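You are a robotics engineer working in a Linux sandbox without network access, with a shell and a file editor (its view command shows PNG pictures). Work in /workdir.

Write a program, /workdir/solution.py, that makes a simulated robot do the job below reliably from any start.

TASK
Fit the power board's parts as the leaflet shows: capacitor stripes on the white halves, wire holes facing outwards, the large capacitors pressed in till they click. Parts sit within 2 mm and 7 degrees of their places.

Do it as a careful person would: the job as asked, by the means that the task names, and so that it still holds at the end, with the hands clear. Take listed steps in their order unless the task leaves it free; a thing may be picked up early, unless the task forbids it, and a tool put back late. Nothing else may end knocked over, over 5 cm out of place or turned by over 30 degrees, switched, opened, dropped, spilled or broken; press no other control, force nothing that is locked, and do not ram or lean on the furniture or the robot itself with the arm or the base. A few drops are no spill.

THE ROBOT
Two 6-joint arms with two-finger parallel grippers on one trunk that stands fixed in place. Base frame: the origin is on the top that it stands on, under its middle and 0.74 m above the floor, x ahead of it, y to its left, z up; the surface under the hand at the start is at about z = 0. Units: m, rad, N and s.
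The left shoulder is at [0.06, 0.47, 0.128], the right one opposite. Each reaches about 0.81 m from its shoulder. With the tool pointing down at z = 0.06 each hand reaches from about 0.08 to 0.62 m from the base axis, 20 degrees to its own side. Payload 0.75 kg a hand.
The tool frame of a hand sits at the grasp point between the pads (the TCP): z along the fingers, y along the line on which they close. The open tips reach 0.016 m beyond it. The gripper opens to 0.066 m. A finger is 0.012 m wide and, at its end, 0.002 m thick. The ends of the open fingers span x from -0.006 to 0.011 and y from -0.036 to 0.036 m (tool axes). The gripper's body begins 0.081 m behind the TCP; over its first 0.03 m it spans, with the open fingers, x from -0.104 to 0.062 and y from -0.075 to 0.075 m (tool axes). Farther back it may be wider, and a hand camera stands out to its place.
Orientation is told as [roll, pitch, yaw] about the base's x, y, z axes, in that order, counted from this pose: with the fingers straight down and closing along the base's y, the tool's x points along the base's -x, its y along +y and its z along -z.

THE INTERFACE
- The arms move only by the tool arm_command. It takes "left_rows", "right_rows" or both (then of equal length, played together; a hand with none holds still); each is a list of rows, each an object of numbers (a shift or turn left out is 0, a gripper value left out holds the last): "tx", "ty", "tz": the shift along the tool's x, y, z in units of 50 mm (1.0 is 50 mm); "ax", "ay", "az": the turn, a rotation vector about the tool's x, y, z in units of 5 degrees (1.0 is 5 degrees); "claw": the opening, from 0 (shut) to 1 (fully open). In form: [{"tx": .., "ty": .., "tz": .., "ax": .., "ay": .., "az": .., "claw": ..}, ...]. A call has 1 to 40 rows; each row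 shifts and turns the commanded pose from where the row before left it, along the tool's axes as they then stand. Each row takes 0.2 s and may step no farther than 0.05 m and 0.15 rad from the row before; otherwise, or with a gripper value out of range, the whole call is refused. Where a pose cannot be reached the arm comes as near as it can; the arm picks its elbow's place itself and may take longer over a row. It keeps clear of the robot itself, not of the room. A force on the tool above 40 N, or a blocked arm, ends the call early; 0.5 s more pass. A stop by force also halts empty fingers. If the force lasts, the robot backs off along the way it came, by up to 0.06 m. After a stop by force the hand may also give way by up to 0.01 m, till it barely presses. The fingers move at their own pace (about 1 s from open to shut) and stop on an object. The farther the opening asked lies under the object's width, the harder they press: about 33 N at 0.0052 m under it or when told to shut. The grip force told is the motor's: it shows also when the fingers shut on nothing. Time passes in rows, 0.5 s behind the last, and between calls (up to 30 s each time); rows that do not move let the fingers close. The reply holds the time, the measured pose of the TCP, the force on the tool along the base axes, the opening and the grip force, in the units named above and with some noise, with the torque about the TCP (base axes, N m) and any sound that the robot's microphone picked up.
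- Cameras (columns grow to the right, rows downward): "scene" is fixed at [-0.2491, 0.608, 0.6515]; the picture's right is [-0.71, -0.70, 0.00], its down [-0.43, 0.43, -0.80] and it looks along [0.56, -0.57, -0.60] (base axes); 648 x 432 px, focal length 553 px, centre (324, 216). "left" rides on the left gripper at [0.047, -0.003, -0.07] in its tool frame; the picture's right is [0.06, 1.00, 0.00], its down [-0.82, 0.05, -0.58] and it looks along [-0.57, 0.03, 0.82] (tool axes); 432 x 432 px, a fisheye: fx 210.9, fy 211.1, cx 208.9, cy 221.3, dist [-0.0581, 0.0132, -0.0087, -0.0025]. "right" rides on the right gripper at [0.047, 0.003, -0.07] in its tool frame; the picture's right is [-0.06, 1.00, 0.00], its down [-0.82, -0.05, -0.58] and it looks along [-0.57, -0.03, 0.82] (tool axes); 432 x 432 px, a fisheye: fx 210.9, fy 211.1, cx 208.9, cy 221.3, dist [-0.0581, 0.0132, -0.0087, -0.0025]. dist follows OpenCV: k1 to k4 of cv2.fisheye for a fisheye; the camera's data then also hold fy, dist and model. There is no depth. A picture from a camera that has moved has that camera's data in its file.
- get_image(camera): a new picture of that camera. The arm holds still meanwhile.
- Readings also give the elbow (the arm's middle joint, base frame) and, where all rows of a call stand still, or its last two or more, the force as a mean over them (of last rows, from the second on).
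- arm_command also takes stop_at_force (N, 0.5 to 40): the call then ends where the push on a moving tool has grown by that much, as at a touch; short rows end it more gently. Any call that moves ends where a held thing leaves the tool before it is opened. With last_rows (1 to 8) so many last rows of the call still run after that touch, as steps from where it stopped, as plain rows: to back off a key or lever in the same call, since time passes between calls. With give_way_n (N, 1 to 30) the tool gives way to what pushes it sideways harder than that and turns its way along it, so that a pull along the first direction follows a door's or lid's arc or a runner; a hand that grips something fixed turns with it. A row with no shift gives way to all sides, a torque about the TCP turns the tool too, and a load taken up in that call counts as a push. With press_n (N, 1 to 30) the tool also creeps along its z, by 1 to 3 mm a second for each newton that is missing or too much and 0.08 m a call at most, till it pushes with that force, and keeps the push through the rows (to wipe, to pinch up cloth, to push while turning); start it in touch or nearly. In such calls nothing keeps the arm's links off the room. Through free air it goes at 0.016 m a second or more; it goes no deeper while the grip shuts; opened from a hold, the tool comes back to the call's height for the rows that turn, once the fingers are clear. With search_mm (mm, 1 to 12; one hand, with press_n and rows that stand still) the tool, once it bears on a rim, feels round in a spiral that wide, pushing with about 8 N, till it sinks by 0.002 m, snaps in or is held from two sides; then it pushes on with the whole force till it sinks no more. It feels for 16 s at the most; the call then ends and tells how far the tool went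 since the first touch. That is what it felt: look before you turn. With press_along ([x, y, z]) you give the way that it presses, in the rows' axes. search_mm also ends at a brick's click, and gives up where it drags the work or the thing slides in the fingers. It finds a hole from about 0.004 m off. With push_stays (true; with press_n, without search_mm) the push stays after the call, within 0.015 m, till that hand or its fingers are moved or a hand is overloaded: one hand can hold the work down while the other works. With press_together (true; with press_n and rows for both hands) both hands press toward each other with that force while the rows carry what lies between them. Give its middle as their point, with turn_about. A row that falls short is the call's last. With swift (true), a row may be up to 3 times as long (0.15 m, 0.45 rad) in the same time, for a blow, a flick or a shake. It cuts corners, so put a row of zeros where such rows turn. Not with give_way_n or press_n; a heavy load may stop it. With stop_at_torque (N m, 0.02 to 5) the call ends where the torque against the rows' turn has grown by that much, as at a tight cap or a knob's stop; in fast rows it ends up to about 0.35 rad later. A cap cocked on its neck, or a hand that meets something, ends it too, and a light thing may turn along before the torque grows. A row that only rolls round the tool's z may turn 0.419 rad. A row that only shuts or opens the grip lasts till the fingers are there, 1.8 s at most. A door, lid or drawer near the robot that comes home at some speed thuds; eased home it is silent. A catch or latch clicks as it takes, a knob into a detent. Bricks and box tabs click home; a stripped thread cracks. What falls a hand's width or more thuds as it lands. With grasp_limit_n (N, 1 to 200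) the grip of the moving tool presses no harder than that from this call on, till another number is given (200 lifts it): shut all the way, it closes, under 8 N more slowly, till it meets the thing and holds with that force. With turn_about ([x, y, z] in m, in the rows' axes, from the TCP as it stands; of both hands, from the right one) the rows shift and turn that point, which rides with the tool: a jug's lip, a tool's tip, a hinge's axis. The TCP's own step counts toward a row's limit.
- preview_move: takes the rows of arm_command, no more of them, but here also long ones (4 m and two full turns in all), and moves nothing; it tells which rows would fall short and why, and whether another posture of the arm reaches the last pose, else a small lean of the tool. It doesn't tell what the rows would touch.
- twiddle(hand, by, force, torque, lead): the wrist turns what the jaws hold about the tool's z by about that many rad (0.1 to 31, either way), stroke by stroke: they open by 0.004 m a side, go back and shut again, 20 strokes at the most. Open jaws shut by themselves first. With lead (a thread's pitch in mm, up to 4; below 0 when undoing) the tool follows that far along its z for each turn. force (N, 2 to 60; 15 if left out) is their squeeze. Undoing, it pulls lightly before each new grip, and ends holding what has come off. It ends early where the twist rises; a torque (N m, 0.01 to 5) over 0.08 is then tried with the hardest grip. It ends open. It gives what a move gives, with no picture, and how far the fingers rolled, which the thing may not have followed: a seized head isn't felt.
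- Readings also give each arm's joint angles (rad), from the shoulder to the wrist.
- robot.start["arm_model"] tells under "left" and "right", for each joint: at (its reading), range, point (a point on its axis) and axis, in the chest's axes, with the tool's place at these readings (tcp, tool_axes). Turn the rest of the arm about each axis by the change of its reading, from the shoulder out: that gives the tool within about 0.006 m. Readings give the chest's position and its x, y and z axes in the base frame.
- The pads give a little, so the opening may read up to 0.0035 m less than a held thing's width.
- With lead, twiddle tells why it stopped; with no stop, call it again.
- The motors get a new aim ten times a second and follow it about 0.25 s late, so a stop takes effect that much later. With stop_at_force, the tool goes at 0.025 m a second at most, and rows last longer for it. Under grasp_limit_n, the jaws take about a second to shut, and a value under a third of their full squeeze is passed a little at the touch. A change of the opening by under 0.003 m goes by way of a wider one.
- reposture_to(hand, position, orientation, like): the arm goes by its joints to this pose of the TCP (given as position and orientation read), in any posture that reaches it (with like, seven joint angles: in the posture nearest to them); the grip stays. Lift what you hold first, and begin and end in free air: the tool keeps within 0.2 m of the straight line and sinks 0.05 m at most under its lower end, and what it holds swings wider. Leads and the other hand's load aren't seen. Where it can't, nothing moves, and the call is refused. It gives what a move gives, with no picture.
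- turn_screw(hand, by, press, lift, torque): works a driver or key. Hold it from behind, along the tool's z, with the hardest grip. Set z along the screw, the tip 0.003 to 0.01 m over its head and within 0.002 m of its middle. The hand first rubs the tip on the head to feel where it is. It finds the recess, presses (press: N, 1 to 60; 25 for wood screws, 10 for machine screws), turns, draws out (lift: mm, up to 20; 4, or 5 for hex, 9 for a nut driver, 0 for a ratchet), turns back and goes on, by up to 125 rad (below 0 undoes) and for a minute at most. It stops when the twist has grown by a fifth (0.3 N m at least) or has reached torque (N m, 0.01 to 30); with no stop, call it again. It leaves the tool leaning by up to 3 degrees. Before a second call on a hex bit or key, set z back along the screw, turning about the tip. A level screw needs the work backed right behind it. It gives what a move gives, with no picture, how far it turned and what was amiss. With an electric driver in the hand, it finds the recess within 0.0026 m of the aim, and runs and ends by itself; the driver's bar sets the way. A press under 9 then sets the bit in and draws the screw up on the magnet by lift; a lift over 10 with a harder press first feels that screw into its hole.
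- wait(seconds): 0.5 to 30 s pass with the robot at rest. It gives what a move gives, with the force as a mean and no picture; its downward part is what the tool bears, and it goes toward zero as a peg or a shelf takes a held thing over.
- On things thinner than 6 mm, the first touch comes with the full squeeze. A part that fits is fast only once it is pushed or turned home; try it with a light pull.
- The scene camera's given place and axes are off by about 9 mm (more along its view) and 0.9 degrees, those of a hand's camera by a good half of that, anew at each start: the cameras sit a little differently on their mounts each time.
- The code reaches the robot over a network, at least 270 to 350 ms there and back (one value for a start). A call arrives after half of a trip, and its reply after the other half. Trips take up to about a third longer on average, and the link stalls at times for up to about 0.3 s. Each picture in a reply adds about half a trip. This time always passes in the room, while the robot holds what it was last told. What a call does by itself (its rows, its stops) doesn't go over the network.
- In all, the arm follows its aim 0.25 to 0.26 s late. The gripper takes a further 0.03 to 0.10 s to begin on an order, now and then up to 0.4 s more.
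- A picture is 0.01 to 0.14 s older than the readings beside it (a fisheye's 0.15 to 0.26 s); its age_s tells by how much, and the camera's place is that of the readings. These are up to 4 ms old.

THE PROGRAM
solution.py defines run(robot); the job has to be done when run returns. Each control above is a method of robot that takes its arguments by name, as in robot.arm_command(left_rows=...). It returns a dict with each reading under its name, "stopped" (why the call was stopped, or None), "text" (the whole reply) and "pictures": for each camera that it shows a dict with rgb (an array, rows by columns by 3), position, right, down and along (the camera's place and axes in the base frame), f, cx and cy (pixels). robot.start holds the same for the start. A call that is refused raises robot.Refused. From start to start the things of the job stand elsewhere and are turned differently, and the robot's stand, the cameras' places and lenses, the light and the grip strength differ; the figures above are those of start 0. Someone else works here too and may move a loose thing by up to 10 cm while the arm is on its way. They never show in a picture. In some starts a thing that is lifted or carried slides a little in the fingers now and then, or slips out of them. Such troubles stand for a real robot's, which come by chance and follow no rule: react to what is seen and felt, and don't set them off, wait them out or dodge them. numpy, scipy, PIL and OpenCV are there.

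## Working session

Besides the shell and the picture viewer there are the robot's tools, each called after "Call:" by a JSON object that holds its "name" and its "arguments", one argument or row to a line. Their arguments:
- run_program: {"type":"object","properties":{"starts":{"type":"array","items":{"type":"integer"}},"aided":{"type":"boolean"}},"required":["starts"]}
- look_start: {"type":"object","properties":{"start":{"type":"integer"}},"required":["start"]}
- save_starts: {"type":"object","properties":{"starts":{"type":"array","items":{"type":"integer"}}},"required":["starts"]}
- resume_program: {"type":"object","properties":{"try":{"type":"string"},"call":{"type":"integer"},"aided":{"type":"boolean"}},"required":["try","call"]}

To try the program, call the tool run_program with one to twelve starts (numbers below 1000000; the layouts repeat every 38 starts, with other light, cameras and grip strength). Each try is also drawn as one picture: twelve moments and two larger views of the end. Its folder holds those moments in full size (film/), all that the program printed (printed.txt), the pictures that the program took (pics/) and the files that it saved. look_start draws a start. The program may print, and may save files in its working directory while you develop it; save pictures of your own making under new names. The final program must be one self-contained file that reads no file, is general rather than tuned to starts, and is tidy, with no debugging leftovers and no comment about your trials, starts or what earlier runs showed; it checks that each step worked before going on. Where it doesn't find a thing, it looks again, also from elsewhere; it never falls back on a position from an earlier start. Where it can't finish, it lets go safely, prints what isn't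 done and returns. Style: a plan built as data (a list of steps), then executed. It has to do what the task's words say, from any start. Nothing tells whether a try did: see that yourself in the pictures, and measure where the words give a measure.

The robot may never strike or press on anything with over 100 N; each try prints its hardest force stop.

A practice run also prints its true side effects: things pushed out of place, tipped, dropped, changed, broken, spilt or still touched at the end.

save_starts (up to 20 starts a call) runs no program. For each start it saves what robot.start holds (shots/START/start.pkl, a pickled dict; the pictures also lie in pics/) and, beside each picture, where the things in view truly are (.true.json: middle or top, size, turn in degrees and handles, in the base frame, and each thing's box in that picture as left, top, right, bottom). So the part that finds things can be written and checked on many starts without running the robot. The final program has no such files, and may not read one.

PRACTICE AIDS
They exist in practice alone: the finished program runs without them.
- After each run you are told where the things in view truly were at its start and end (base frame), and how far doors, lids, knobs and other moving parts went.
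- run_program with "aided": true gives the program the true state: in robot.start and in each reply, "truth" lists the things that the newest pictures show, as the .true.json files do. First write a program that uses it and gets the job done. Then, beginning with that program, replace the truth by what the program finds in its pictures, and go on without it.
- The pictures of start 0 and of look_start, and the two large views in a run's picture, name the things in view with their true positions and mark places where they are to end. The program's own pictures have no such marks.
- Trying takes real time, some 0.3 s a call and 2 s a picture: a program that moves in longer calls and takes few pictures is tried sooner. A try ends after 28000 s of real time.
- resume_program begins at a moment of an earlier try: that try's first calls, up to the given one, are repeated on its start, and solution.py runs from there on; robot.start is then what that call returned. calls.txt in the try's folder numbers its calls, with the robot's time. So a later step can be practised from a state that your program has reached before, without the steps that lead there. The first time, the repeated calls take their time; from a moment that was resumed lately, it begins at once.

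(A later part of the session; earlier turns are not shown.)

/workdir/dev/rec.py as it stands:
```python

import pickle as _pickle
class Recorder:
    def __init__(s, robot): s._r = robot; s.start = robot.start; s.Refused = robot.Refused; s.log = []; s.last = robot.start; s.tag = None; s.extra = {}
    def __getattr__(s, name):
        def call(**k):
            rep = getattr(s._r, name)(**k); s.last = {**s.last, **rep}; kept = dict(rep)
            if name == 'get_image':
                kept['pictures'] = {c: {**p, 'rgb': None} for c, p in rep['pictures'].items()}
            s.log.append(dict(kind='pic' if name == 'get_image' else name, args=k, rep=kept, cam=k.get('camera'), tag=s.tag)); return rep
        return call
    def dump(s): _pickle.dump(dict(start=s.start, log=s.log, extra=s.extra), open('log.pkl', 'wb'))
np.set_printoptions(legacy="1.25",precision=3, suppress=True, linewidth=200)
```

```bash
cd /workdir; cat src/62_bench.py src/65_grasps.py
```

```text
# ---------------------------------------------------------------- looking round

# Yaw, pitch and roll (degrees), distance and aim beside the board's middle (m), for the right arm.
CALIBRATION_POSES = [(150, 20, 0, 0.09, 0, -0.04), (110, -10, 15, 0.11, 0, 0.02), (70, 25, -20, 0.1, -0.02, -0.04),
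                     (30, -15, 20, 0.09, 0.02, 0), (0, 10, 0, 0.13, 0, -0.03), (20, 30, 10, 0.08, 0, -0.05),
                     (-80, 0, 35, 0.1, 0, -0.03)]
# Points that spread over each arm's half of the table, for the left arm.
SURVEY_POINTS = [(0.34, 0.08), (0.48, 0.08), (0.48, 0.24), (0.48, 0.4), (0.34, 0.42), (0.34, 0.24),
                 (0.2, 0.36), (0.2, 0.22), (0.06, 0.24), (0.12, 0.08)]
WORK_AREA = box((-50, 680), (-440, 565), (-10, 100))


class Bench(Cell):
    """Finds the board, the fixtures and the parts."""

    def __init__(self, robot):
        super().__init__(robot)
        self.calibration, self.pattern, self.board_in_doubt = None, None, False
        self.blocks, self.foreign = Solids(), Solids()
        self.survey_shifts = itertools.cycle([(0, 0), (0.06, -0.06), (-0.05, 0.06)])

    @property
    def board(self):
        return self.calibration.board

    def move_board(self, board):
        """Notes a new pose of the board, with its holder and the parts in it."""
        for part in self.parts:
            if part.fitted:
                part.pose = board @ inverse(self.board) @ part.pose
        self.calibration.board = board
        self.screens = HOLDER.at(board) + self.blocks + self.foreign
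        self.fixtures = self.screens + BEYOND

    def track_board(self, view):
        """Makes sure from a hand's picture that the board is where it was, and follows small shifts."""
        held = self.solids(view.arm).at(view.arm.here())
        board, agreed = self.pattern.refine(view, self.board, self.solids() + held)
        if agreed < 0.52:
            self.board_in_doubt = True
            raise Trouble("the board does not show where it was")
        self.move_board(board)

    def find_board(self):
        """Looks for the board anew, from above and from changing sides."""
        arm, views = next(arm for arm in self.arms[::-1] if not self.held(arm)), []
        for _ in range(4):
            before = self.board
            view = self.look_at(arm, before[:3, 3], 0.21, views)
            if view:
                views.append(view)
                board, agreed = self.pattern.search(view, before, self.solids())
                if agreed > 0.4:
                    self.move_board(board)
                    if agreed > 0.52 and apart(before, board)[0] < 0.01:
                        self.board_in_doubt = False
                        return
        raise Trouble("the board was not found again")

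    def board_aims(self):
        """Points at which to look for the board, the likeliest first."""
        if self.calibration:
            return [self.board[:3, 3]] * 4
        guesses = board_guesses(View(self.robot.get_image(camera="scene")["pictures"]["scene"]))
        return [M[:3, 3] for M in guesses[:1]] + [(x, y, BOARD_TOP) for x in (0.25, 0.36) for y in (0, 0.12, -0.12)]

    def sight_board(self, arm):
        """Takes pictures till one shows the board's holes."""
        aims, shun = self.board_aims(), []
        for _ in range(10):
            view = self.look_at(arm, aims[0], 0.19, shun) if aims else None
            guesses = board_guesses(view) if view else []
            for guess in guesses:
                calibration = self.calibration or Calibration(self.arms, guess)
                if calibration.add(view, 0.06 if self.calibration else 0.02):
                    self.calibration = calibration
                    return
            aims, shun = [M[:3, 3] for M in guesses[:1]] + aims[1:], shun[-1:] + [view] * bool(view)
        raise Trouble(f"the {arm.side} camera did not find the board")

    def calibration_postures(self, arm):
        """Postures that show the board from many sides. The tool leans where the board is far."""
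        for yaw, pitch, roll, distance, dx, dy in CALIBRATION_POSES:
            for lean in (0, 8, 16, 24):
                R = rx(arm.sign * lean * DEG) @ pointing(arm.sign * yaw * DEG, pitch * DEG, arm.sign * roll * DEG)
                point = self.board[:3, 3] + (dx, arm.sign * dy, 0) - R @ ry(-27 * DEG) @ UP * distance
                q = arm.reach(pose(R, np.maximum(point, (-1, -1, 0.085))))
                if q is not None and clearance(arm, q, self.carried(arm), self.scenery()) > -0.006:
                    yield q
                    break

    def calibrate(self):
        """Learns the board's pose and the arms' errors from views of the board."""
        for arm in self.arms:
            self.park(arm)
        for arm in self.arms:
            self.sight_board(arm)
            count = 1
            for q in self.calibration_postures(arm):
                self.travel(arm, q, rest=3)
                count += self.calibration.add(self.look(arm), 0.03 if count < 2 else 0.014)
            self.park(arm)
            if count < 3:
                raise Trouble(f"the {arm.side} camera saw too little of the board")
        self.pattern = BoardPattern(self.calibration.views(), self.board)

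    def floors_at(self, point):
        """The heights on which a part may lie at a point: none where it can't be one of this job's."""
        here = speck(point)
        mounts = column(62, (0, 90)) + together(
            (column(110, (-128, 0)) + box((-250, 0), (-106, 106), (-128, 0))).at(shift(*arm.shoulder)) for arm in self.arms)
        if WORK_AREA.gap(here) > 0 or (self.foreign + mounts).gap(here) < -0.002:
            return []
        rooms = {BLOCK_TOP: self.blocks.gap(here), BOARD_TOP: HOLDER.at(self.board).gap(here)}
        beneath = [height for height, room in rooms.items() if room < (0.018 if height == BLOCK_TOP else 0.012)]
        reach = abs(moved(inverse(self.board), point)[:2]) - (0.1, 0.05)
        return beneath if reach.max() < 0 else [0.0] + beneath

    def pictures_of(self, points, distance):
        views = [self.look_at(self.nearest_arm((x, y, 0)), (x, y, 0), distance) for x, y in points]
        return [view for view in views if view]

    def survey(self):
        """Looks over the whole table for the fixtures and the loose parts, from other places each time."""
        views, points = [], np.add(SURVEY_POINTS, next(self.survey_shifts))
        for arm in self.arms:
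            views += self.pictures_of(points * (1, SIDE[arm.side]), 0.24)
            self.park(arm)
        if not self.blocks.corners.size:
            self.blocks, self.foreign = find_fixtures(views)
            self.move_board(self.board)
            for view in views:
                view.block(self.screens)
        holder = HOLDER.at(self.board)
        self.renew(views, list(KINDS), lambda point: holder.gap(speck(point)) > -0.002)

    def search(self, name, point):
        """Looks round a point for the parts that look like one kind."""
        steps = np.array([(0, 0), (0.08, 0), (0, 0.08), (-0.08, 0), (0, -0.08)])
        views = self.pictures_of(np.clip(point[:2] + steps, (0.05, -0.4), (0.55, 0.5)), 0.2)
        self.renew(views, alike(name), lambda other: np.linalg.norm((other - point)[:2]) < 0.18)

    def renew(self, views, names, covered):
        """Replaces the loose parts of these kinds in a region by those that the pictures show."""
        self.parts = [part for part in self.parts if not (part.loose and part.kind.name in names and covered(part.centre))]
        known, holder = self.solids(), HOLDER.at(self.board)
        wanted = Counter(name for name, *_ in LEAFLET if name in names) - Counter(
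            part.kind.name for part in self.parts if part.certainty > SURE)

        def floors_at(point):
            return covered(point) and known.gap(speck(point)) > 0 and self.floors_at(point)

        for part in find_parts(views, {name: wanted[name] for name in names}, floors_at, known + holder + self.foreign):
            if part.certainty > SURE or holder.gap(speck(part.centre)) > -0.002:
                self.parts.append(part)

    def examine(self, part):
        """Takes a close look at what may be a part, and notes what is there instead of it."""
        self.parts.remove(part)
        neighbours, point = self.solids(), part.centre
        self.parts.append(part)
        views = []
        for _ in range(2):
            views += filter(None, [self.look_at(self.nearest_arm(point), point, 0.14, views)])
        self.parts.remove(part)
        if views:
            found = identify(views, point, alike(part.kind.name), self.floors_at(point) or [0.0], neighbours)
            if found.certainty > SURE:
                found.odds = {found.kind.name: found.certainty}
                self.parts.append(found)
                return found
        return None

    def locate(self, name, wanted):
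        """A loose part of a kind of which so many are left: one on the board, else the leftmost. It looks ever wider."""
        def precedence(part):
            return self.floors_at(part.centre) == [BOARD_TOP], part.centre[1]

        lost = []
        for widen in (lambda: [self.search(name, point) for point in lost], self.survey, None):
            while hopes := sorted((part for part in self.parts if part.loose and part.odds.get(name, 0) > FAINT),
                                  key=lambda part: -part.odds[name]):
                part = max([part for part in hopes[:wanted] if part.odds[name] > SURE] or hopes[:1], key=precedence)
                found = self.examine(part)
                if found and found.kind.name == name:
                    return found
                if not found and part.certainty > SURE:
                    lost.append(part.centre)
            if widen:
                widen()
        raise Trouble(f"no {name} was found")


# ---------------------------------------------------------------- ways to hold a part

STAND_OFF = shift(z=-0.04)
LIFTED = shift(z=0.046)
PAD_POINTS = np.array([(x, 0, z) for x in (1, 5, 9) for z in (15, 11, 7, 3, -1, -5)]) * MM


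@dataclass(eq=False)
class Grasp:
    """The tool's pose in a part's frame, the part's width between the pads, and how poor a hold that is."""
    pose: np.ndarray
    width: float
    cost: float = 0.0
    plain: bool = False
    made: bool = False

    @cached_property
    def shut(self):
        return hand(self.width).at(self.pose)

    @cached_property
    def ajar(self):
        return hand(self.width + 0.009).at(self.pose)


def make_grasp(kind, spin, aside, lean, flip, height, back):
    """Fingers that close along a spin of the part's x, lean about that line, and stop short of a point in it."""
    across, side, _ = rz(spin * DEG).T
    width, depth = kind.size[:2] if kind.round else abs(np.array([across, side])) @ kind.size
    along = -np.cos(lean * DEG) * UP - np.sin(lean * DEG) * side
    R = np.stack([np.cross(flip * across, along), flip * across, along], 1)
    G = pose(R, UP * height + side * aside - along * back - R @ PAD)
    pad = moved(G, PAD_POINTS)
    touching = (abs(pad @ side) < (0.005 if kind.round else depth / 2)) & (pad[:, 2] > 0) & (pad[:, 2] < kind.shoulder)
    cost = 1 - touching.mean() + back / (0.005 if kind.round else 0.02) + max(height - 0.012, 0) / 0.05
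    return Grasp(G, width, cost, plain=spin % 90 == 0 and lean % 45 == 0)


@lru_cache(maxsize=1)
def grasps_of(kind):
    """Ways to hold a kind of part. Each is a list of grasps that reach less and less far over it."""
    margin = min(0.005, kind.shoulder - 0.0112)
    heights = np.linspace(margin, kind.shoulder - margin, max(3, 2 + int(kind.shoulder / 0.015)))
    return [[make_grasp(kind, *grip, lean, flip, height, back * MM) for back in (0, 1.2, 2.4, 3.6)]
            for grip in kind.grips() for lean in range(-180, 180, 15) for flip in (1, -1) for height in heights]


def tilt_of(tool):
    return np.arccos(np.clip(-tool[2, 2], -1, 1))


def crowding(room, enough):
    """The cost of having less than enough room."""
    return 2 * max(0.0, 1 - room / enough) ** 2


def strain(q):
    """The cost of a posture that is near the end of a joint's range."""
    return 0.5 * (np.maximum(0, 1 - np.minimum(q - EASY_LOW, EASY_HIGH - q) / 0.25) ** 2).sum()


@dataclass
class Hold:
    """An arm's grasp in a chain from hand to hand, with the cost so far."""
    cost: float
    arm: Arm
    grasp: Grasp
    before: "Hold" = None
    opening: float = 0.0

    def chain(self):
        return (self.before.chain() if self.before else []) + [self]


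class Route:
    """Finds the holds, from hand to hand, that bring a part from where it is to its place."""

    def __init__(self, cell, part, goals=()):
        self.cell, self.part, self.passing = cell, part, 3.0 + 1.5 * part.passes
        self.fixed = TABLE + POST + cell.fixtures + together(other.solids() for other in cell.parts if other.fitted)
        self.others = together(other.solids() for other in cell.parts if other.loose and other is not part)
        self.spin = np.eye(4)
        if part.kind.round:
            closing = part.pose[1, :3] if part.holder else np.cross(part.pose[2, :3], UP)
            self.spin = pose(rz(np.arctan2(closing[1], closing[0])))
        self.goals = [goal @ self.spin for goal in goals]
        self.rest = shift(z=-part.foot * (abs(part.foot) < 0.004)) @ part.pose @ self.spin

    def picking(self, arm, grasp):
        """The hold that picks the part up in this way, or None."""
        tool = self.rest @ grasp.pose
        if tilt_of(tool) > 55 * DEG or fingers(grasp.width + 0.007).at(tool).bounds[0][:, 2].min() < 0.0012:
            return None
        postures = [arm.reach(M, grasp.width + 0.009) for M in (tool, tool @ STAND_OFF, LIFTED @ tool)]
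        if any(q is None for q in postures):
            return None
        cost = grasp.cost + 0.8 * (tilt_of(tool) / (45 * DEG)) ** 2 + strain(postures[0])
        cost += 2 * sum(distance < 0.03 and angle < 25 * DEG for distance, angle in (apart(M, tool) for M in self.cell.tried))
        options = []
        for margin, penalty in ((0.006, 0), (0.003, 0.5)):
            opening = grasp.width + 2 * margin
            front = arm.bodies(postures[0], hand(opening))[0]
            firm, loose = front.gap(self.fixed[1:] + arm.base), front.gap(self.others)
            firm = min(firm, *(arm.leeway(q, opening) - 0.001 for q in postures))
            if firm > 0.0008 and loose > -0.003:
                options.append(Hold(cost + penalty + crowding(firm, 0.003) + crowding(loose, 0.003), arm, grasp, None, opening))
            if min(firm, loose) > 0.003:
                break
        return min(options, key=lambda hold: hold.cost, default=None)

    def placing(self, arm, grasp):
        """The cost of fitting the part with this grasp, and the part's pose for it. A grasp once made may be worse."""
        options = [(np.inf, None)]
        for goal in self.goals:
            tool = shift(z=0.003 * grasp.made) @ goal @ grasp.pose
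            q = arm.reach(tool) if tilt_of(tool) < (48 + 7 * grasp.made) * DEG else None
            if q is not None and all(arm.reach(M) is not None for M in (LIFTED @ tool, tool @ STAND_OFF)):
                room = clearance(arm, q, hand(grasp.width + 0.005), self.fixed + self.others)
                if room > 0.0005:
                    cost = 3.5 * (tilt_of(tool) / (45 * DEG)) ** 2 + crowding(room, 0.004) + strain(q)
                    options.append((cost, goal @ inverse(self.spin)))
        return min(options, key=lambda option: option[0])

    def starts(self):
        """The holds to begin with, the best first."""
        if self.part.holder:
            arm = self.part.holder
            return [Hold(0.0, arm, Grasp(inverse(self.part.pose @ self.spin), arm.opening + MM, made=True))]
        holds = [next(filter(None, (self.picking(arm, grasp) for grasp in grasps)), None)
                 for arm in self.cell.arms for grasps in grasps_of(self.part.kind)]
        return sorted(filter(None, holds), key=lambda hold: hold.cost)

    def passed(self, holds, arm, grasp):
        """The hold that takes the part over from the best of these holds, or None."""
        best = None
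        for hold in holds:
            cost = hold.cost + self.passing + grasp.cost
            if best and cost >= best.cost:
                break
            parallel = hold.grasp.pose[:3, 2] @ grasp.pose[:3, 2]
            if hold.arm is not arm and parallel < 0.3:
                room = hold.grasp.shut.gap(grasp.ajar)
                room = room if room < 0.001 else min(room, hold.grasp.ajar.gap(grasp.shut))
                cost += crowding(room, 0.006) + parallel ** 2
                if room > 0.001 and (not best or cost < best.cost):
                    best = Hold(cost, arm, grasp, hold, grasp.width + 0.009)
        return best

    def find(self):
        """The cheapest chain of up to three holds, or an empty one."""
        holds, grasps = self.starts(), [grasps[0] for grasps in grasps_of(self.part.kind)]
        cost, best = min(((hold.cost + self.placing(hold.arm, hold.grasp)[0], hold) for hold in holds),
                         key=lambda option: option[0], default=(np.inf, None))
        ends = None
        for passes in (1, 2):
            if not holds or cost < holds[0].cost + self.passing + 0.5:
                break
            ends = ends or sorted(((self.placing(arm, grasp)[0] + grasp.cost, arm, grasp)
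                                   for arm in self.cell.arms for grasp in grasps), key=lambda end: end[0])
            for rest, arm, grasp in ends:
                last = self.passed([hold for hold in holds if hold.cost + self.passing + rest < cost], arm, grasp)
                if last and last.cost - grasp.cost + rest < cost:
                    cost, best = last.cost - grasp.cost + rest, last
            if passes == 1 and cost > holds[0].cost + 2 * self.passing + 1:
                holds = [self.passed(holds[:60], arm, grasp) for arm in self.cell.arms for grasp in grasps if grasp.plain]
                holds = sorted(filter(None, holds), key=lambda hold: hold.cost)
            else:
                break
        return best.chain() if np.isfinite(cost) else []
```

```bash
cd /workdir; cat src/46_kinds.py; grep -n "heat" -A22 src/45_models.py | head -60; sed -n 1,80p src/50_survey.py
```

```text
UNPOLARISED = ("film capacitor", "buzzer", "choke")


class Kind:
    """One sort of part. Its frame lies in the middle of its underside, with the pins along -z."""

    def __init__(self, name):
        self.name, self.pins = name, pin_points(name)
        self.model = MODELS[name].pins(PINS[name])
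        self.round = not self.model.boxes
        self.turns = (0, 180) if name in UNPOLARISED else (0,)
        corners = np.array([[(-r, r), (-r, r), z] for r, *z in self.model.drums] + self.model.boxes)
        low, high = corners[..., 0].min(0), corners[..., 1].max(0)
        self.size, self.middle = (high - low) * MM, (high + low) / 2 * MM
        self.radius = np.linalg.norm(self.size) / 2
        self.shoulder = self.size[2] if self.round else self.model.boxes[0][2, 1] * MM
        spans = [(self.pins[:, i].min() / MM - 0.7, self.pins[:, i].max() / MM + 0.7) for i in (0, 1)]
        self.body = column(high[0], (0, high[2])) if self.round else box(*zip(low, high))
        self.solids = self.body + box(*spans, (-PIN_LENGTH, 0))

    def grips(self):
        """The spins of the lines along which fingers may close on it, each with how far aside from its middle."""
        if self.name == "heat sink":
            return [(0, 0.0), (90, -0.0135), (90, 0.0135)]
        return [(spin, 0.0) for spin in range(0, 180, 30 if self.round else 90)]

    def lowest(self, R):
        """How far the part reaches below its middle in each of these turns."""
        up = R[:, 2]
        reach = abs(up) @ self.size / 2
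        if self.round:
            reach = np.hypot(up[:, 0], up[:, 1]) * self.size[0] / 2 + abs(up[:, 2]) * self.size[2] / 2
        return np.maximum(reach, (up @ (self.middle + UP * PIN_DEPTH - self.pins).T).max(1))


KINDS = {name: Kind(name) for name in MODELS}


class Part:
    """A part with its pose: in the room, or in the tool frame of the arm that holds it."""

    def __init__(self, kind, pose):
        self.kind, self.pose, self.odds = kind, pose, {kind.name: 1.0}
        self.holder, self.fitted = None, False
        self.width, self.measured, self.passes, self.troubles = 0.0, False, 0, 0

    @property
    def loose(self):
        return not self.holder and not self.fitted

    @property
    def foot(self):
        """The height of its lowest point."""
        return self.centre[2] - self.kind.lowest(self.pose[None, :3, :3])[0]

    @property
    def certainty(self):
        return self.odds[self.kind.name]

    @property
    def centre(self):
        return moved(self.pose, self.kind.middle)

    def solids(self):
        return self.kind.solids.at(self.pose)
205:def heat_sink():
206-    model = Model(4).box((-17, 17), (-1.6, 1.6), (0, 37.6), "black").box((-8, 8), (-6.3, -1.6), (2.4, 22.4), "black")
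207-    for x in (-16.8, -13.5, -10.2, 10.2, 13.5, 16.8):
208-        model.box((x - 0.6, x + 0.6), (-6.3, 6.3), (0, 37.6), "black")
209-    for rows in model.lines:
210-        between_fins = (abs(rows[:, 0]) > 9) & (abs(rows[:, 0]) < 17.3)
211-        rows[between_fins, 12] *= 0.3
212-    return model.patch((-2.2, 2.2), -6.3, (14.3, 18.7), -1, "silver")
213-
214-
215-def transformer():
216-    model = Model(4).box((-20.1, 20.1), (-17.1, 17.1), (0, 21.8), "blue").box((-13.4, 13.4), (-15, 15), (21.8, 27.9), "blue")
217-    return model.patch((-10.9, 10.9), (-12.4, 12.4), 27.9, 1, "label").patch((-19.3, -15), (-13.4, 13.4), 21.8, 1, "yellow")
218-
219-
220-MODELS = {
221-    "film capacitor": Model().box((-13, 13), (-5.3, 5.3), (0, 18.9), "yellow"),
222-    "buzzer": Model(2.5).drum(8.8, (0, 13.7), "black").dot(1.5, 13.7, "silver"),
223-    "screw terminal": terminal(),
224-    "choke": Model().drum(9.9, (0, 3), "black").drum(9.2, (3, 19), "copper").drum(9.9, (19, 21.9), "black"),
225-    "small capacitor": capacitor(7.9, 24.7, "purple"),
226-    "power relay": Model().box((-6.4, 6.4), (-14.5, 14.5), (0, 24.8), "cream").patch((-5.1, 5.1), (9, 12.6), 24.8, 1, "black"),
227-    "transformer": transformer(),
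228:    "heat sink": heat_sink(),
229-    "large capacitor": capacitor(12.4, 39.7, "black"),
230-}


# ---------------------------------------------------------------- finding things on the table

BLOCK_TOP = 0.012
FAINT, SURE = 0.03, 0.22
HALF_TURNS = np.array([AXES, rz(np.pi), rx(np.pi), ry(np.pi)])
SPINS = np.array([flip @ spin for flip in HALF_TURNS[::2] for spin in ROUND])
FLAT = np.array([spin @ R for R in (AXES, rx(np.pi), *(r(a * DEG) for r in (rx, ry) for a in (90, -90))) for spin in ROUND])
ASLANT = np.array([heading @ ry(tilt * DEG) @ spin
                   for spin in ROUND[:12:2] for tilt in (20, 45, 70, 90) for heading in ROUND[::2]])
HOLDER = (box((-120, 120), (-72, 72), (-22, 0.5)) + box((-120, -98), (-72, 72), (0, 6)) + box((98, 120), (-72, 72), (0, 6)))
STAND = prism(rectangle((0, 195), (-211, 211), 0), rectangle((128, 195), (-211, 211), 267))

# The colours by which the parts stand out from the table.
SIGNS = {
    ("yellow",): ["film capacitor"],
    ("sky",): ["screw terminal"],
    ("blue",): ["transformer"],
    ("purple",): ["small capacitor"],
    ("bright",): ["power relay"],
    ("black", "copper"): ["buzzer", "choke", "heat sink", "large capacitor"],
}


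def alike(name):
    """The kinds that have the same colour as this one."""
    return next(names for names in SIGNS.values() if name in names)


def speck(point):
    return box((0, 1), (0, 1), (7, 8)).at(shift(*point[:2]))


def disc(radius, step, axes=(0, 1)):
    """Shifts that fill a disc in the plane of two axes."""
    steps = np.arange(-round(radius / step), round(radius / step) + 1) * step
    return np.array([(a, b) for a in steps for b in steps if np.hypot(a, b) < radius + step / 2]) @ AXES[list(axes)]


def fit_resting(kind, glimpses, centre, floors):
    """The likeliest pose of a part that lies, stands or leans near a point."""
    R = FLAT[np.r_[0, 24, 96:120]] if kind.round else FLAT
    upright = R[R[:, 2, 2] > 0.9]
    sunk = [floor for floor in floors if floor > 0]
    heights = [floor + kind.lowest(R) for floor in floors] + [np.full(len(upright), floor + kind.middle[2]) for floor in sunk]
    R, heights = np.vstack([R] * len(floors) + [upright] * len(sunk)), np.concatenate(heights)
    flat = Fits(kind, glimpses, R, centre * [1, 1, 0] + heights[:, None] * UP, [0.02, 0.02, 0.5, 0.01, 0.01, 0.0007])
    flat.bonus = -40.0 * (R[:, 2, 2] < -0.9)
    flat.scan(disc(0.012, 0.002), 30).draw(3, 2).scan(disc(0.0045, 0.0015), 20).draw(2, 1.5).rank(1.5, 6)
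    if kind.round:
        flat.vary(ROUND).draw(3, 2).rank(1.5, 10)
    flat.shake(4, 0.08, 0.0015).draw(2, 1.5, 1.2, 1).rank(1, 8)
    if flat.share[0] < -0.03:
        return flat
    R = ASLANT[:36] if kind.round else ASLANT
    aslant = Fits(kind, glimpses, R, centre * [1, 1, 0] + (min(floors) + kind.lowest(R))[:, None] * UP, [0.5] * 3 + [0.01, 0.01, 0.004])
    aslant.scan(disc(0.012, 0.002), 30).draw(5, 3, 2).scan(disc(0.0045, 0.0015), 20).draw(3, 2).rank(1.8, 3)
    aslant.vary(SPINS if kind.round else CUBE)
    aslant.bonus = -40.0 * (aslant.R[:, 2, 2] < -0.3)
    aslant.draw(3, 2).rank(1.5, 6).shake(5, 0.08, 0.002).draw(2.5, 1.5, 1.2, 1).rank(1, 8)
    return aslant if aslant.score[0] > 1.12 * abs(flat.score[0]) + 5 else flat


def fit_held(kind, glimpses, guess):
    """The likeliest pose of a part between the pads, in the tool's frame. It may have slid, or be the other way round."""
    swings = np.array([ry(angle * DEG) @ guess[:3, :3] for angle in (0, -12, 12, -25, 25, -45, 45, 90)])
    fits = Fits(kind, glimpses, swings, moved(guess, kind.middle) * [1, 0, 1], [0.1, 0.2, 0.1, 0.005, 0.0007, 0.006])
    fits.vary(HALF_TURNS[::2] if kind.round else HALF_TURNS).shake(2, 0, 0)
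    fits.strayed[:, 6:9] = np.random.default_rng(0).normal(size=(len(fits.R), 3)) * 0.0015
    fits.scan(disc(0.008, 0.002, (0, 2)), 24).draw(6, 4, 3, 2).rank(1.8, 2)
    for ways in (SPINS[::2], ROUND) if kind.round else (HALF_TURNS, HALF_TURNS[:2]):
        fits.vary(ways).draw(4, 3, 2).rank(1.5, 3).shake(14, 0.07, (0.001, 0.001, 0.0035)).draw(5, 3, 2, 1.5).rank(1.2, 2)
    return fits.shake(8, 0.04, (0.0005, 0.0005, 0.0015)).draw(3, 2, 1.5, 1.2, 1, 0.8).rank(1, 4)


class Mosaic:
    """The table from above, put together from pictures on a level plane."""

    STEP = 0.0025
```

```bash
cd /workdir; cat dev/hooks.py; cat dev/j2.py dev/j3.py dev/mk.sh
```

```text
import time, traceback, functools
_T = open('trace.txt', 'w'); _S = dict(r=None, fits=None, depth=0)
def clock(): r = _S['r']; return r.last.get('clock', 0) if r else 0
def T(*a): print('%4.0f %s' % (clock(), ' ' * _S['depth']), *a, file=_T, flush=True)
def sounds(rep): return [l for l in rep['text'].split('\n') if not l.startswith(('left', 'right', 'chest', 'clock', 'stopped in'))]
def keep(what, obj):
    r = _S['r']; r.extra.setdefault('kept', []).append((what, len(r.log), obj))
def pack(fits):
    return dict(kind=fits.kind.name, R=fits.R, centre=fits.centre, strayed=fits.strayed, firmness=fits.firmness, score=fits.score, share=fits.share, glimpses=[g.args for g in fits.glimpses])
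def hook(cls, name):
    def deco(f):
        old = cls.__dict__[name]; static = isinstance(old, staticmethod); old = old.__func__ if static else old
        def new(*a, **k): return f(old, *a, **k)
        setattr(cls, name, staticmethod(new) if static else new)
    return deco
def nest(old, *a, **k):
    _S['depth'] += 1
    try: return old(*a, **k)
    finally: _S['depth'] -= 1
@hook(Glimpse, '__init__')
def _(old, self, view, centre, radius, slide, frame=np.eye(4), swayed=False, blockers=Solids(), lenience=1):
    old(self, view, centre, radius, slide, frame, swayed, blockers, lenience); B = view.blockers + blockers
    self.args = (getattr(view, 'call', None), view.pose, (B.corners.astype(np.float32), B.normals.astype(np.float32)), centre, radius, slide, frame, swayed, lenience)
@hook(Arm, 'look')
def _(old, self):
    v = old(self); v.call = len(self.robot.log); self.robot.log[-1]['pose'] = v.pose; return v
@hook(Arm, 'read')
def _(old, self, reply):
    old(self, reply)
    if reply.get('heard'): T('HEARD', reply['heard'])
    if reply.get('stopped'): T('STOPPED', self.side, reply['stopped'])
@hook(Fits, 'rank')
def _(old, self, *a): _S['fits'] = self; return old(self, *a)
def true_of(name, near):
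    for e in _S['r'].log[::-1]:
        if e['kind'] == 'pic':
            ts = [t for t in e['rep'].get('truth', []) if t['name'] == name]
            return min(ts, key=lambda t: np.linalg.norm(np.array(t['centre']) - near), default=None)
def desc(h): G = h.grasp.pose; return '%s(%.0f,%.0f,h%.0f)' % (h.arm.side[0], np.arccos(np.clip(-G[2, 2], -1, 1)) / DEG, np.arctan2(G[1, 1], G[0, 1]) / DEG % 180, moved(G, PAD)[2] / MM)
def tw(M, n=1): e = to_twist(M); return '%s %s' % ((e[:3] / DEG).round(n), (e[3:] / MM).round(1))
def change(kind, before, after): return '%s %s' % ((rotvec(after[:3, :3] @ before[:3, :3].T) / DEG).round(), ((moved(after, kind.middle) - moved(before, kind.middle)) / MM).round(1))
def pdesc(p): return '%s %s t%.0f foot %.1f' % (p.kind.name, (p.centre / MM).round(), np.arccos(np.clip(p.pose[2, 2], -1, 1)) / DEG, p.foot / MM)
@hook(Bench, 'calibrate')
def _(old, self):
    nest(old, self); T('calibrated', len(self.calibration.sightings), tw(self.board), 'cpu %.0f' % time.process_time())
    _S['r'].extra.update(errors={a.side: a.errors for a in self.arms}, board=self.board)
@hook(Bench, 'survey')
def _(old, self): nest(old, self); T('surveyed', len(self.parts), 'blocks', len(self.blocks.corners), 'cpu %.0f' % time.process_time()); keep('scene', dict(parts=[(p.kind.name, p.pose, p.odds) for p in self.parts], fixtures=self.fixtures.corners))
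@hook(Bench, 'search')
def _(old, self, name, point): T('SEARCH', name, point); nest(old, self, name, point)
@hook(Bench, 'examine')
def _(old, self, part):
    found = nest(old, self, part); keep('examine', pack(_S['fits']))
    t = found and true_of(found.kind.name, found.centre)
    T('examined', part.kind.name, '%.2f' % part.certainty, '->', found and '%s %.2f' % (pdesc(found), found.certainty), t and 'true %s t%s' % ((np.array(t['centre']) / MM).round(), t['tilt'])); return found
@hook(Bench, 'find_board')
def _(old, self): b = self.board; T('FIND BOARD'); nest(old, self); T('board moved', tw(inverse(b) @ self.board))
@hook(BoardPattern, 'refine')
def _(old, self, view, board, blockers):
    new, q = old(self, view, board, blockers); T('board q %.2f' % q, (to_twist(inverse(board) @ new)[2:5] / [DEG, MM, MM]).round(2)); return new, q
@hook(Route, 'find')
def _(old, self): t = time.process_time(); ch = old(self); T('route', *map(desc, ch), '%.1f' % ch[-1].cost if ch else '', 'cpu %.1f' % (time.process_time() - t)); return ch
@hook(Hands, 'spot')
def _(old, self, arm, part):
    before = self.where(part)
    try: return old(self, arm, part)
    finally: f = _S['fits']; keep('spot', pack(f)); T('spot %.2f' % f.share[0], change(part.kind, before, f.pose()))
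@hook(Hands, 'close_on')
def _(old, self, hold, part, grasp): old(self, hold, part, grasp); T('closed', desc(hold), 'width %.1f/%.1f' % (part.width / MM, hold.grasp.width / MM))
@hook(Hands, 'slide')
def _(old, self, part, view): s = old(self, part, view); keep('slide', pack(_S['fits'])); T('slide %.1f share %.2f' % (s / MM, _S['fits'].share[0])); return s
@hook(Hands, 'inspect')
def _(old, self, part):
    before = part.pose; _S['fits'] = None
    try: old(self, part)
    finally:
        f = _S['fits']
        if f:
            keep('held', pack(f)); rival = [s for s, R in zip(f.score, f.R) if np.sum(R * f.R[0]) < 2.7]
            T('held %.2f' % f.share[0], '%.0f' % f.score[0], 'rival %.0f' % rival[0] if rival else '', change(part.kind, before, f.pose()), 'sway', (f.strayed[0, 6:9] / MM).round(1))
for _name in ('put_down', 'shove'):
    @hook(Hands, _name)
    def _(old, self, part, name=_name): T(name.upper(), part.kind.name); nest(old, self, part)
@hook(Puller, 'rocking_hold')
def _(old, self, route, block):
    t = time.process_time(); h, s = old(self, route, block); w = route.rest[:3, :3] @ h.grasp.pose[:3, 1]
    T('rocking', desc(h), 'way %.0f' % (np.arctan2(w[1], w[0]) / DEG), [round(v / DEG) for v in s], 'cpu %.1f' % (time.process_time() - t)); return h, s
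@hook(Puller, 'tip')
def _(old, part, grasp, frame, goal):
    a = part.holder; n = len(_S['r'].log)
    try: ok = None; ok = old(part, grasp, frame, goal); return ok
    finally:
        R = [e['rep'] for e in _S['r'].log[n:]]; now = inverse(frame) @ a.here() @ inverse(grasp.pose)
        T('tip %.0f' % (goal / DEG), ok, 'at %.0f z%.1f' % (np.arcsin(grasp.pose[:3, 1] @ now[:3, 2]) / DEG, now[2, 3] / MM), 'w', *['%.1f' % ((r[a.side + '_grip_width'] - part.width) / MM) for r in R], 'F', *['%.0f' % r[a.side + '_contact_force'][2] for r in R], 'M%.2f' % max(np.linalg.norm(r[a.side + '_wrist_torque']) for r in R))
_agreement = agreement
def agreement(a, b): _S['agree'] = _agreement(a, b); return _S['agree']
@hook(Puller, 'comes_free')
def _(old, self, part):
    a = part.holder; o = a.opening; tool = a.here(); free = old(self, part); f = []
    for e in [e for e in _S['r'].log if e['kind'] == 'pic'][-2:]:
        near = (tool @ part.pose)[:3, 3]; ts = [t for t in e['rep'].get('truth', []) if 'block' in t['name']]
        t = min(ts, key=lambda t: np.linalg.norm(np.array(t['centre']) - near), default=None); f.append(t and (round(t['centre'][2] / MM), t['tilt']))
    keep('free', dict(call=len(_S['r'].log), tool=tool, pose=part.pose, kind=part.kind.name))
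    T('free', free, '%.2f' % _S['agree'], 'block', f, 'opening %.1f %.1f' % (o / MM, a.opening / MM)); return free
@hook(Fitter, 'peck')
def _(old, self, part, aim):
    p = old(self, part, aim); a = part.holder; e = inverse(self._goal()) @ a.here() @ part.pose @ PIN_TIPS
    T('peck', 'aim', (moved(inverse(self._goal()), aim[:3, 3])[:2] / MM).round(1), 'hover', _S['hover'], 'end', tw(e), 'F%.0f' % a.reply[a.side + '_contact_force'][2]); return p
@hook(Arm, 'sink')
def _(old, self, tip, height):
    if _S.get('goal'): _S['hover'] = tw(inverse(_S['goal']()) @ self.here() @ tip)
    old(self, tip, height)
@hook(Fitter, 'insert')
def _(old, self, part, place, goal):
    local = inverse(self.board) @ goal; self._goal = _S['goal'] = lambda: self.board @ local; _S['part'] = part
    T('insert', 'tilt %.0f' % (tilt_of(goal @ inverse(part.pose)) / DEG)); nest(old, self, part, place, goal)
@hook(Arm, 'bear')
def _(old, self, force, tip=np.eye(4)):
    old(self, force, tip)
    if force and _S.get('goal'): T('bear', force, tw(inverse(_S['goal']()) @ self.here() @ tip), 'F%.0f' % self.reply[self.side + '_contact_force'][2])
def board_truth(job, place):
    b = true_of('power board holder', job.board[:3, 3])
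    t = true_of(place.name, place.poses(job.board)[0][:3, 3])
    if not (b and t): return ''
    yaw = rotvec(job.board[:3, :3])[2]; d = rz(-yaw) @ (np.array(t['centre']) - b['centre']) / MM - [place.x, place.y, 0]
    return 'true %s z%+.1f yaw %.0f tilt %s' % (d[:2].round(1), t['centre'][2] / MM - 22 - (KINDS[place.name].size[2] / MM - 6) / 2, (t['yaw'] - yaw / DEG - place.degrees + 45) % 90 - 45, t['tilt'])
@hook(Fitter, 'seating')
def _(old, self, place, views):
    s = old(self, place, views); f = _S['fits']; keep('seat', pack(f))
    T('seat', place.name, len(views), '%.2f' % f.share[0], s is not None and tw(s), board_truth(self, place)); return s
@hook(Fitter, 'press_home')
def _(old, self, place, seen): T('PRESS HOME'); nest(old, self, place, seen)
@hook(Job, 'attempt')
def _(old, self, step):
    if not (step.title.startswith('make sure') and step.arguments[0].done): T('==', step.title, 'cpu %.0f' % time.process_time())
    action = step.action
    def traced(*a):
        try: action(*a)
        except (Trouble, self.robot.Refused) as e: T('TROUBLE', e, [f.name for f in traceback.extract_tb(e.__traceback__) if f.name not in ('new', '_', 'nest', 'traced')][-4:]); raise
        except Exception: T('CRASH', traceback.format_exc()); raise
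    return old(self, Step(step.title, traced, step.arguments, step.tries, step.vital))
@hook(Job, 'recover')
def _(old, self):
    try: nest(old, self)
    except (Trouble, self.robot.Refused) as e: T('TROUBLE IN RECOVERY', e); raise
_job_run = run
def run(robot):
    r = _S['r'] = Recorder(robot)
    try: main(r)
    finally: r.dump(); T('end cpu %.0f' % time.process_time())

def main(r):
    job = Job(r)
    for step in make_plan(job)[:2]: job.attempt(step)
    over = lambda p: job.blocks.gap(speck(p.centre)) < 0.0
    wedged = [p for p in job.parts if p.certainty > 0.15 and over(p)]; T('wedged', *map(pdesc, wedged))
    old = job.locate
    def locate(name, wanted):
        for p in [p for p in job.parts if p.loose and p.kind.name == name and over(p)]:
            f = job.examine(p)
            if f and f.kind.name == name: return f
        return old(name, wanted)
    job.locate = locate; names = [p.kind.name for p in wedged]
    for place in job.places:
        if place.name in names:
            names.remove(place.name); job.attempt(Step(f"fit {place}", job.fit, (place,), tries=3))
    job.attempt(Step('back', job.draw_back))

class _Late(Exception): pass
@hook(Job, 'advance')
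def _(old, self, place):
    if clock() > 2900: raise _Late()
    return old(self, place)
def main(r):
    try: _job_run(r)
    except _Late: print('LATE')
#!/bin/bash
cd /workdir/dev; cat ../src/*.py rec.py hooks.py "$@" > ../solution.py; python -c "import ast;ast.parse(open('/workdir/solution.py').read())"; date
```

```bash
cd /workdir; ls runs | tail -30; grep -n "heat sink" -A45 runs/025_start4/trace.txt | sed -n 1,90p | cut -c1-220; grep -n "heat sink" src/40_board.py src/45_models.py
```

```text
022_start0
022_start2
022_start4
023_start27
024_start0
024_start15
024_start19
024_start2
024_start20
024_start27
024_start29
024_start34
024_start35
024_start4
024_start5
024_start6
025_start1
025_start10
025_start12
025_start13
025_start2
025_start3
025_start4
025_start5
025_start7
025_start8
026_start1
027_start2
027_start3
027_start7
177:1267  == fit the heat sink at (72, 42) mm of the board cpu 142
178:1277  examined heat sink 0.42 -> heat sink [ 277. -236.   31.] t0 foot 6.2 0.48 true [ 274. -236.   28.] t0
179-1277  rocking r(0,90,h18) way 96 [-38, 38] cpu 0.2
180-1287  spot 0.51 [-0.  0. -0.] [ 0.1  0.1 -0.1]
181-1292  closed r(0,90,h18) width 12.5/12.6
182-1294  bear 22.0 [-133.   120.9   -2.6] [284.9 -17.9   6.9] F18
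183-1300  tip -38 True at -36 z2.8 w 0.2 0.5 0.5 0.5 0.2 0.0 F 18 14 20 22 32 29 M0.93
184-1304  STOPPED right stopped in row 5 (right hand): the held thing left the tool; the commanded pose is now the measured one
185-1310  TROUBLE the right arm was stopped: stopped in row 5 (right hand): the held thing left the tool; the commanded pose is now the measured one ['comes_free', 'move', 'follow', 'send']
186:1324  examined heat sink 0.48 -> heat sink [ 267. -248.   30.] t170 foot 8.6 0.28 true [ 260. -248.   28.] t0
187-1324  rocking r(0,0,h18) way 179 [-46, 46] cpu 0.2
188-1336  spot 0.47 [-4.  4. -6.] [-2.1 -1.7  0.7]
189-1344  closed r(0,0,h18) width 35.1/34.8
190-1346  bear 22.0 [-175.1   10.5   -8.5] [296.1 -47.   10.1] F9
191-1350  tip -46 False at -16 z-1.7 w 0.3 -0.3 1.8 5.5 F 9 0 14 20 M1.88
192-1351  bear 21.66313529385199 [165.6  -4.6   3.9] [298.5 -46.4  11.7] F35
193-1358  STOPPED right stopped in row 2 (right hand): the force on the tool passed its limit at 48 N (the readings are from after the stop); the commanded pose is now the measured one
194-1360  tip 46 None at 23 z6.5 w 4.7 1.6 -0.3 0.3 0.8 0.8 0.5 0.8 F 35 7 4 8 13 29 4 9 M1.73
195-1364  TROUBLE the right arm was stopped: stopped in row 2 (right hand): the force on the tool passed its limit at 48 N (the readings are from after the stop); the commanded pose is now the measured one ['tip', 'move'
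196:1374  examined heat sink 0.28 -> heat sink [ 250. -260.   31.] t0 foot 6.6 0.47 true [ 247. -260.   28.] t0
197-1374  rocking r(0,90,h18) way 87 [46, -22] cpu 0.2
198-1384  spot 0.50 [ 0.  0. -0.] [ 0.1  0.2 -0.1]
199-1390  closed r(0,90,h18) width 12.7/12.6
200-1391  bear 22.0 [ 124.7 -129.7    1.6] [313.9 -45.7   7.4] F14
201-1396  STOPPED right stopped in row 1 (right hand): the force on the tool passed its limit at 40 N (the readings are from after the stop); the commanded pose is now the measured one
202-1397  tip 46 None at 22 z5.6 w 0.0 0.6 0.8 0.8 0.3 0.0 F 14 15 29 27 1 15 M1.42
203-1401  TROUBLE the right arm was stopped: stopped in row 1 (right hand): the force on the tool passed its limit at 40 N (the readings are from after the stop); the commanded pose is now the measured one ['tip', 'move'
204:1412  examined heat sink 0.47 -> heat sink [ 246. -256.   31.] t0 foot 6.4 0.46 true [ 243. -256.   28.] t0
205-1412  rocking r(0,90,h18) way -95 [-46, 22] cpu 0.2
206-1427  spot 0.50 [-0. -0.  0.] [0.6 0.2 0.6]
207-1434  closed r(0,90,h18) width 12.5/12.6
208-1436  bear 22.0 [131.2 121.9   1. ] [307.1 -84.3  11.1] F6
209-1440  STOPPED right stopped in row 2 (right hand): the force on the tool passed its limit at 40 N (the readings are from after the stop); the commanded pose is now the measured one
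210-1441  tip -46 None at -23 z2.2 w 0.5 0.5 1.0 0.2 0.2 F 6 16 22 14 8 M0.67
211-1445  TROUBLE the right arm was stopped: stopped in row 2 (right hand): the force on the tool passed its limit at 40 N (the readings are from after the stop); the commanded pose is now the measured one ['tip', 'move'
212:1458  examined heat sink 0.46 -> heat sink [ 241. -252.   31.] t0 foot 6.4 0.45 true [ 238. -252.   28.] t0
213-1458  rocking r(30,0,h18) way 175 [-46, 46] cpu 0.3
214-1469  spot 0.46 [-0.  0. -0.] [-0.2 -0.1 -0.2]
215-1475  closed r(30,0,h18) width 34.8/34.8
216-1477  bear 22.0 [171.9 -10.   44.3] [291.3 -69.7   5.8] F30
217-1479  tip -46 False at -12 z-1.4 w 0.3 1.1 4.2 F 30 22 26 M1.65
218-1480  STOPPED right stopped in row 3 (right hand): the force on the tool passed its limit at 45 N (the readings are from after the stop); the commanded pose is now the measured one
219-1481  tip 46 None at -9 z-2.4 w 2.1 2.1 F 0 10 M0.80
220-1486  TROUBLE the right arm was stopped: stopped in row 3 (right hand): the force on the tool passed its limit at 45 N (the readings are from after the stop); the commanded pose is now the measured one ['pull_out', '
221:1498  examined heat sink 0.45 -> heat sink [ 236. -257.   31.] t0 foot 6.1 0.50 true [ 233. -257.   28.] t0
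222-1498  rocking r(0,90,h18) way 85 [46, -22] cpu 0.2
223-1508  spot 0.51 [ 0.  0. -1.] [-0.2  0.1  0. ]
224-1514  closed r(0,90,h18) width 12.5/12.6
225-1516  bear 22.0 [-121.3  132.6   -2.8] [309.1 -86.9   7.6] F15
226-1519  STOPPED right stopped in row 1 (right hand): the force on the tool passed its limit at 40 N (the readings are from after the stop); the commanded pose is now the measured one
227-1520  tip 46 None at 16 z0.2 w 0.5 0.8 1.0 0.5 0.5 F 15 19 31 10 4 M1.06
228-1524  TROUBLE the right arm was stopped: stopped in row 1 (right hand): the force on the tool passed its limit at 40 N (the readings are from after the stop); the commanded pose is now the measured one ['tip', 'move'
229:1536  examined heat sink 0.50 -> heat sink [ 233. -254.   31.] t0 foot 6.3 0.47 true [ 230. -254.   28.] t0
230-1536  rocking r(0,0,h18) way 173 [-46, 46] cpu 0.3
231-1548  spot 0.53 [ 0. -0.  0.] [ 0.5  0.4 -0.2]
232-1553  closed r(0,0,h18) width 34.6/34.8
233-1555  bear 22.0 [179.5  -8.5   0.9] [301.2 -79.    9.3] F23
234-1557  tip -46 False at -14 z-2.9 w 0.2 1.5 4.9 F 23 11 18 M1.83
235-1558  bear 22.0 [167.1  -3.9   4. ] [302.3 -78.7  11. ] F33
236-1565  STOPPED right stopped in row 2 (right hand): the force on the tool passed its limit at 46 N (the readings are from after the stop); the commanded pose is now the measured one
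237-1566  tip 46 None at 20 z4.2 w 4.1 1.0 0.2 0.5 1.3 1.3 1.0 F 33 5 3 6 17 5 8 M1.80
238-1571  TROUBLE the right arm was stopped: stopped in row 2 (right hand): the force on the tool passed its limit at 46 N (the readings are from after the stop); the commanded pose is now the measured one ['tip', 'move'
239:1584  examined heat sink 0.47 -> heat sink [ 226. -271.   22.] t105 foot 5.2 0.23 true [ 216. -260.   28.] t0
240-1584  route  cpu 0.5
241:1584  SHOVE heat sink
242:1608  examined heat sink 0.25 -> heat sink [212. -44.  16.] t86 foot -2.5 0.25 true [ 188. -260.   28.] t0
243-1608  route l(90,90,h5) r(0,90,h14) 4.2 cpu 0.4
244-1626  spot 0.41 [ 1. -1.  1.] [-2.6  0.5  1.4]
245:1638  TROUBLE the fingers missed the heat sink ['advance', 'pick', 'seize', 'close_on']
246-1649  == fit the large capacitor at (-16, 40) mm of the board cpu 191
247-1657  examined large capacitor 0.47 -> large capacitor [470. 384.  12.] t90 foot -0.5 0.67 true [462. 387.  13.] t90
248-1657  route l(90,0,h5) r(0,90,h15) 4.1 cpu 1.2
249-1667  spot 0.74 [ 0. -2. -0.] [ 0.1 -0.7  0.7]
250-1673  closed l(90,0,h5) width 23.7/24.8
251-1674  route l(90,0,h5) r(0,90,h15) 3.4 cpu 0.4
252-1679  slide 0.2 share 0.62
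253-1687  spot 0.57 [1. 1. 0.] [ 0.5 -0.7 -2.6]
254-1695  closed r(0,90,h15) width 23.4/24.8
255-1698  route r(0,180,h14) 0.0 cpu 0.0
256-1726  held 0.71 2666 rival 2341 [-0.  0. -0.] [-1.1  0.4  2.5] sway [-0.5 -0.1 -0.1]
257-1726  route r(1,180,h17) 0.0 cpu 0.0
258-1726  insert tilt 1
259-1739   board q 0.74 [-0.02  0.04  0.35]
260-1739   slide 0.0 share 0.67
261-1745   bear 9 [ 0.  -0.2  0.2] [ 0.4 -0.7 -3.7] F8
262-1745   peck aim [0. 0.] hover [ 0.2  0.1 -0.2] [-0.4  0.5  2.3] end [ 0.  -0.2  0.2] [ 0.4 -0.7 -3.7] F8
263-1747   HEARD snap
264-1747   bear 10 [-0.1 -0.3  0.2] [ 0.3 -0.6  0.6] F13
265-1764  seat large capacitor 2 0.52 [-0.4  0.4 -0.1] [-0.4 -0.3  0.9] true [ 1.8 -0.1] z+1.1 yaw 0 tilt 1
266-1764  == fit the large capacitor at (26, 40) mm of the board cpu 201
src/40_board.py:15:    "heat sink": [(-13.4, 0), (-5.45, -4), (0, -4), (5.45, -4), (13.4, 0)],
src/40_board.py:33:    ("heat sink", 72, 42, 0),
src/45_models.py:228:    "heat sink": heat_sink(),
```

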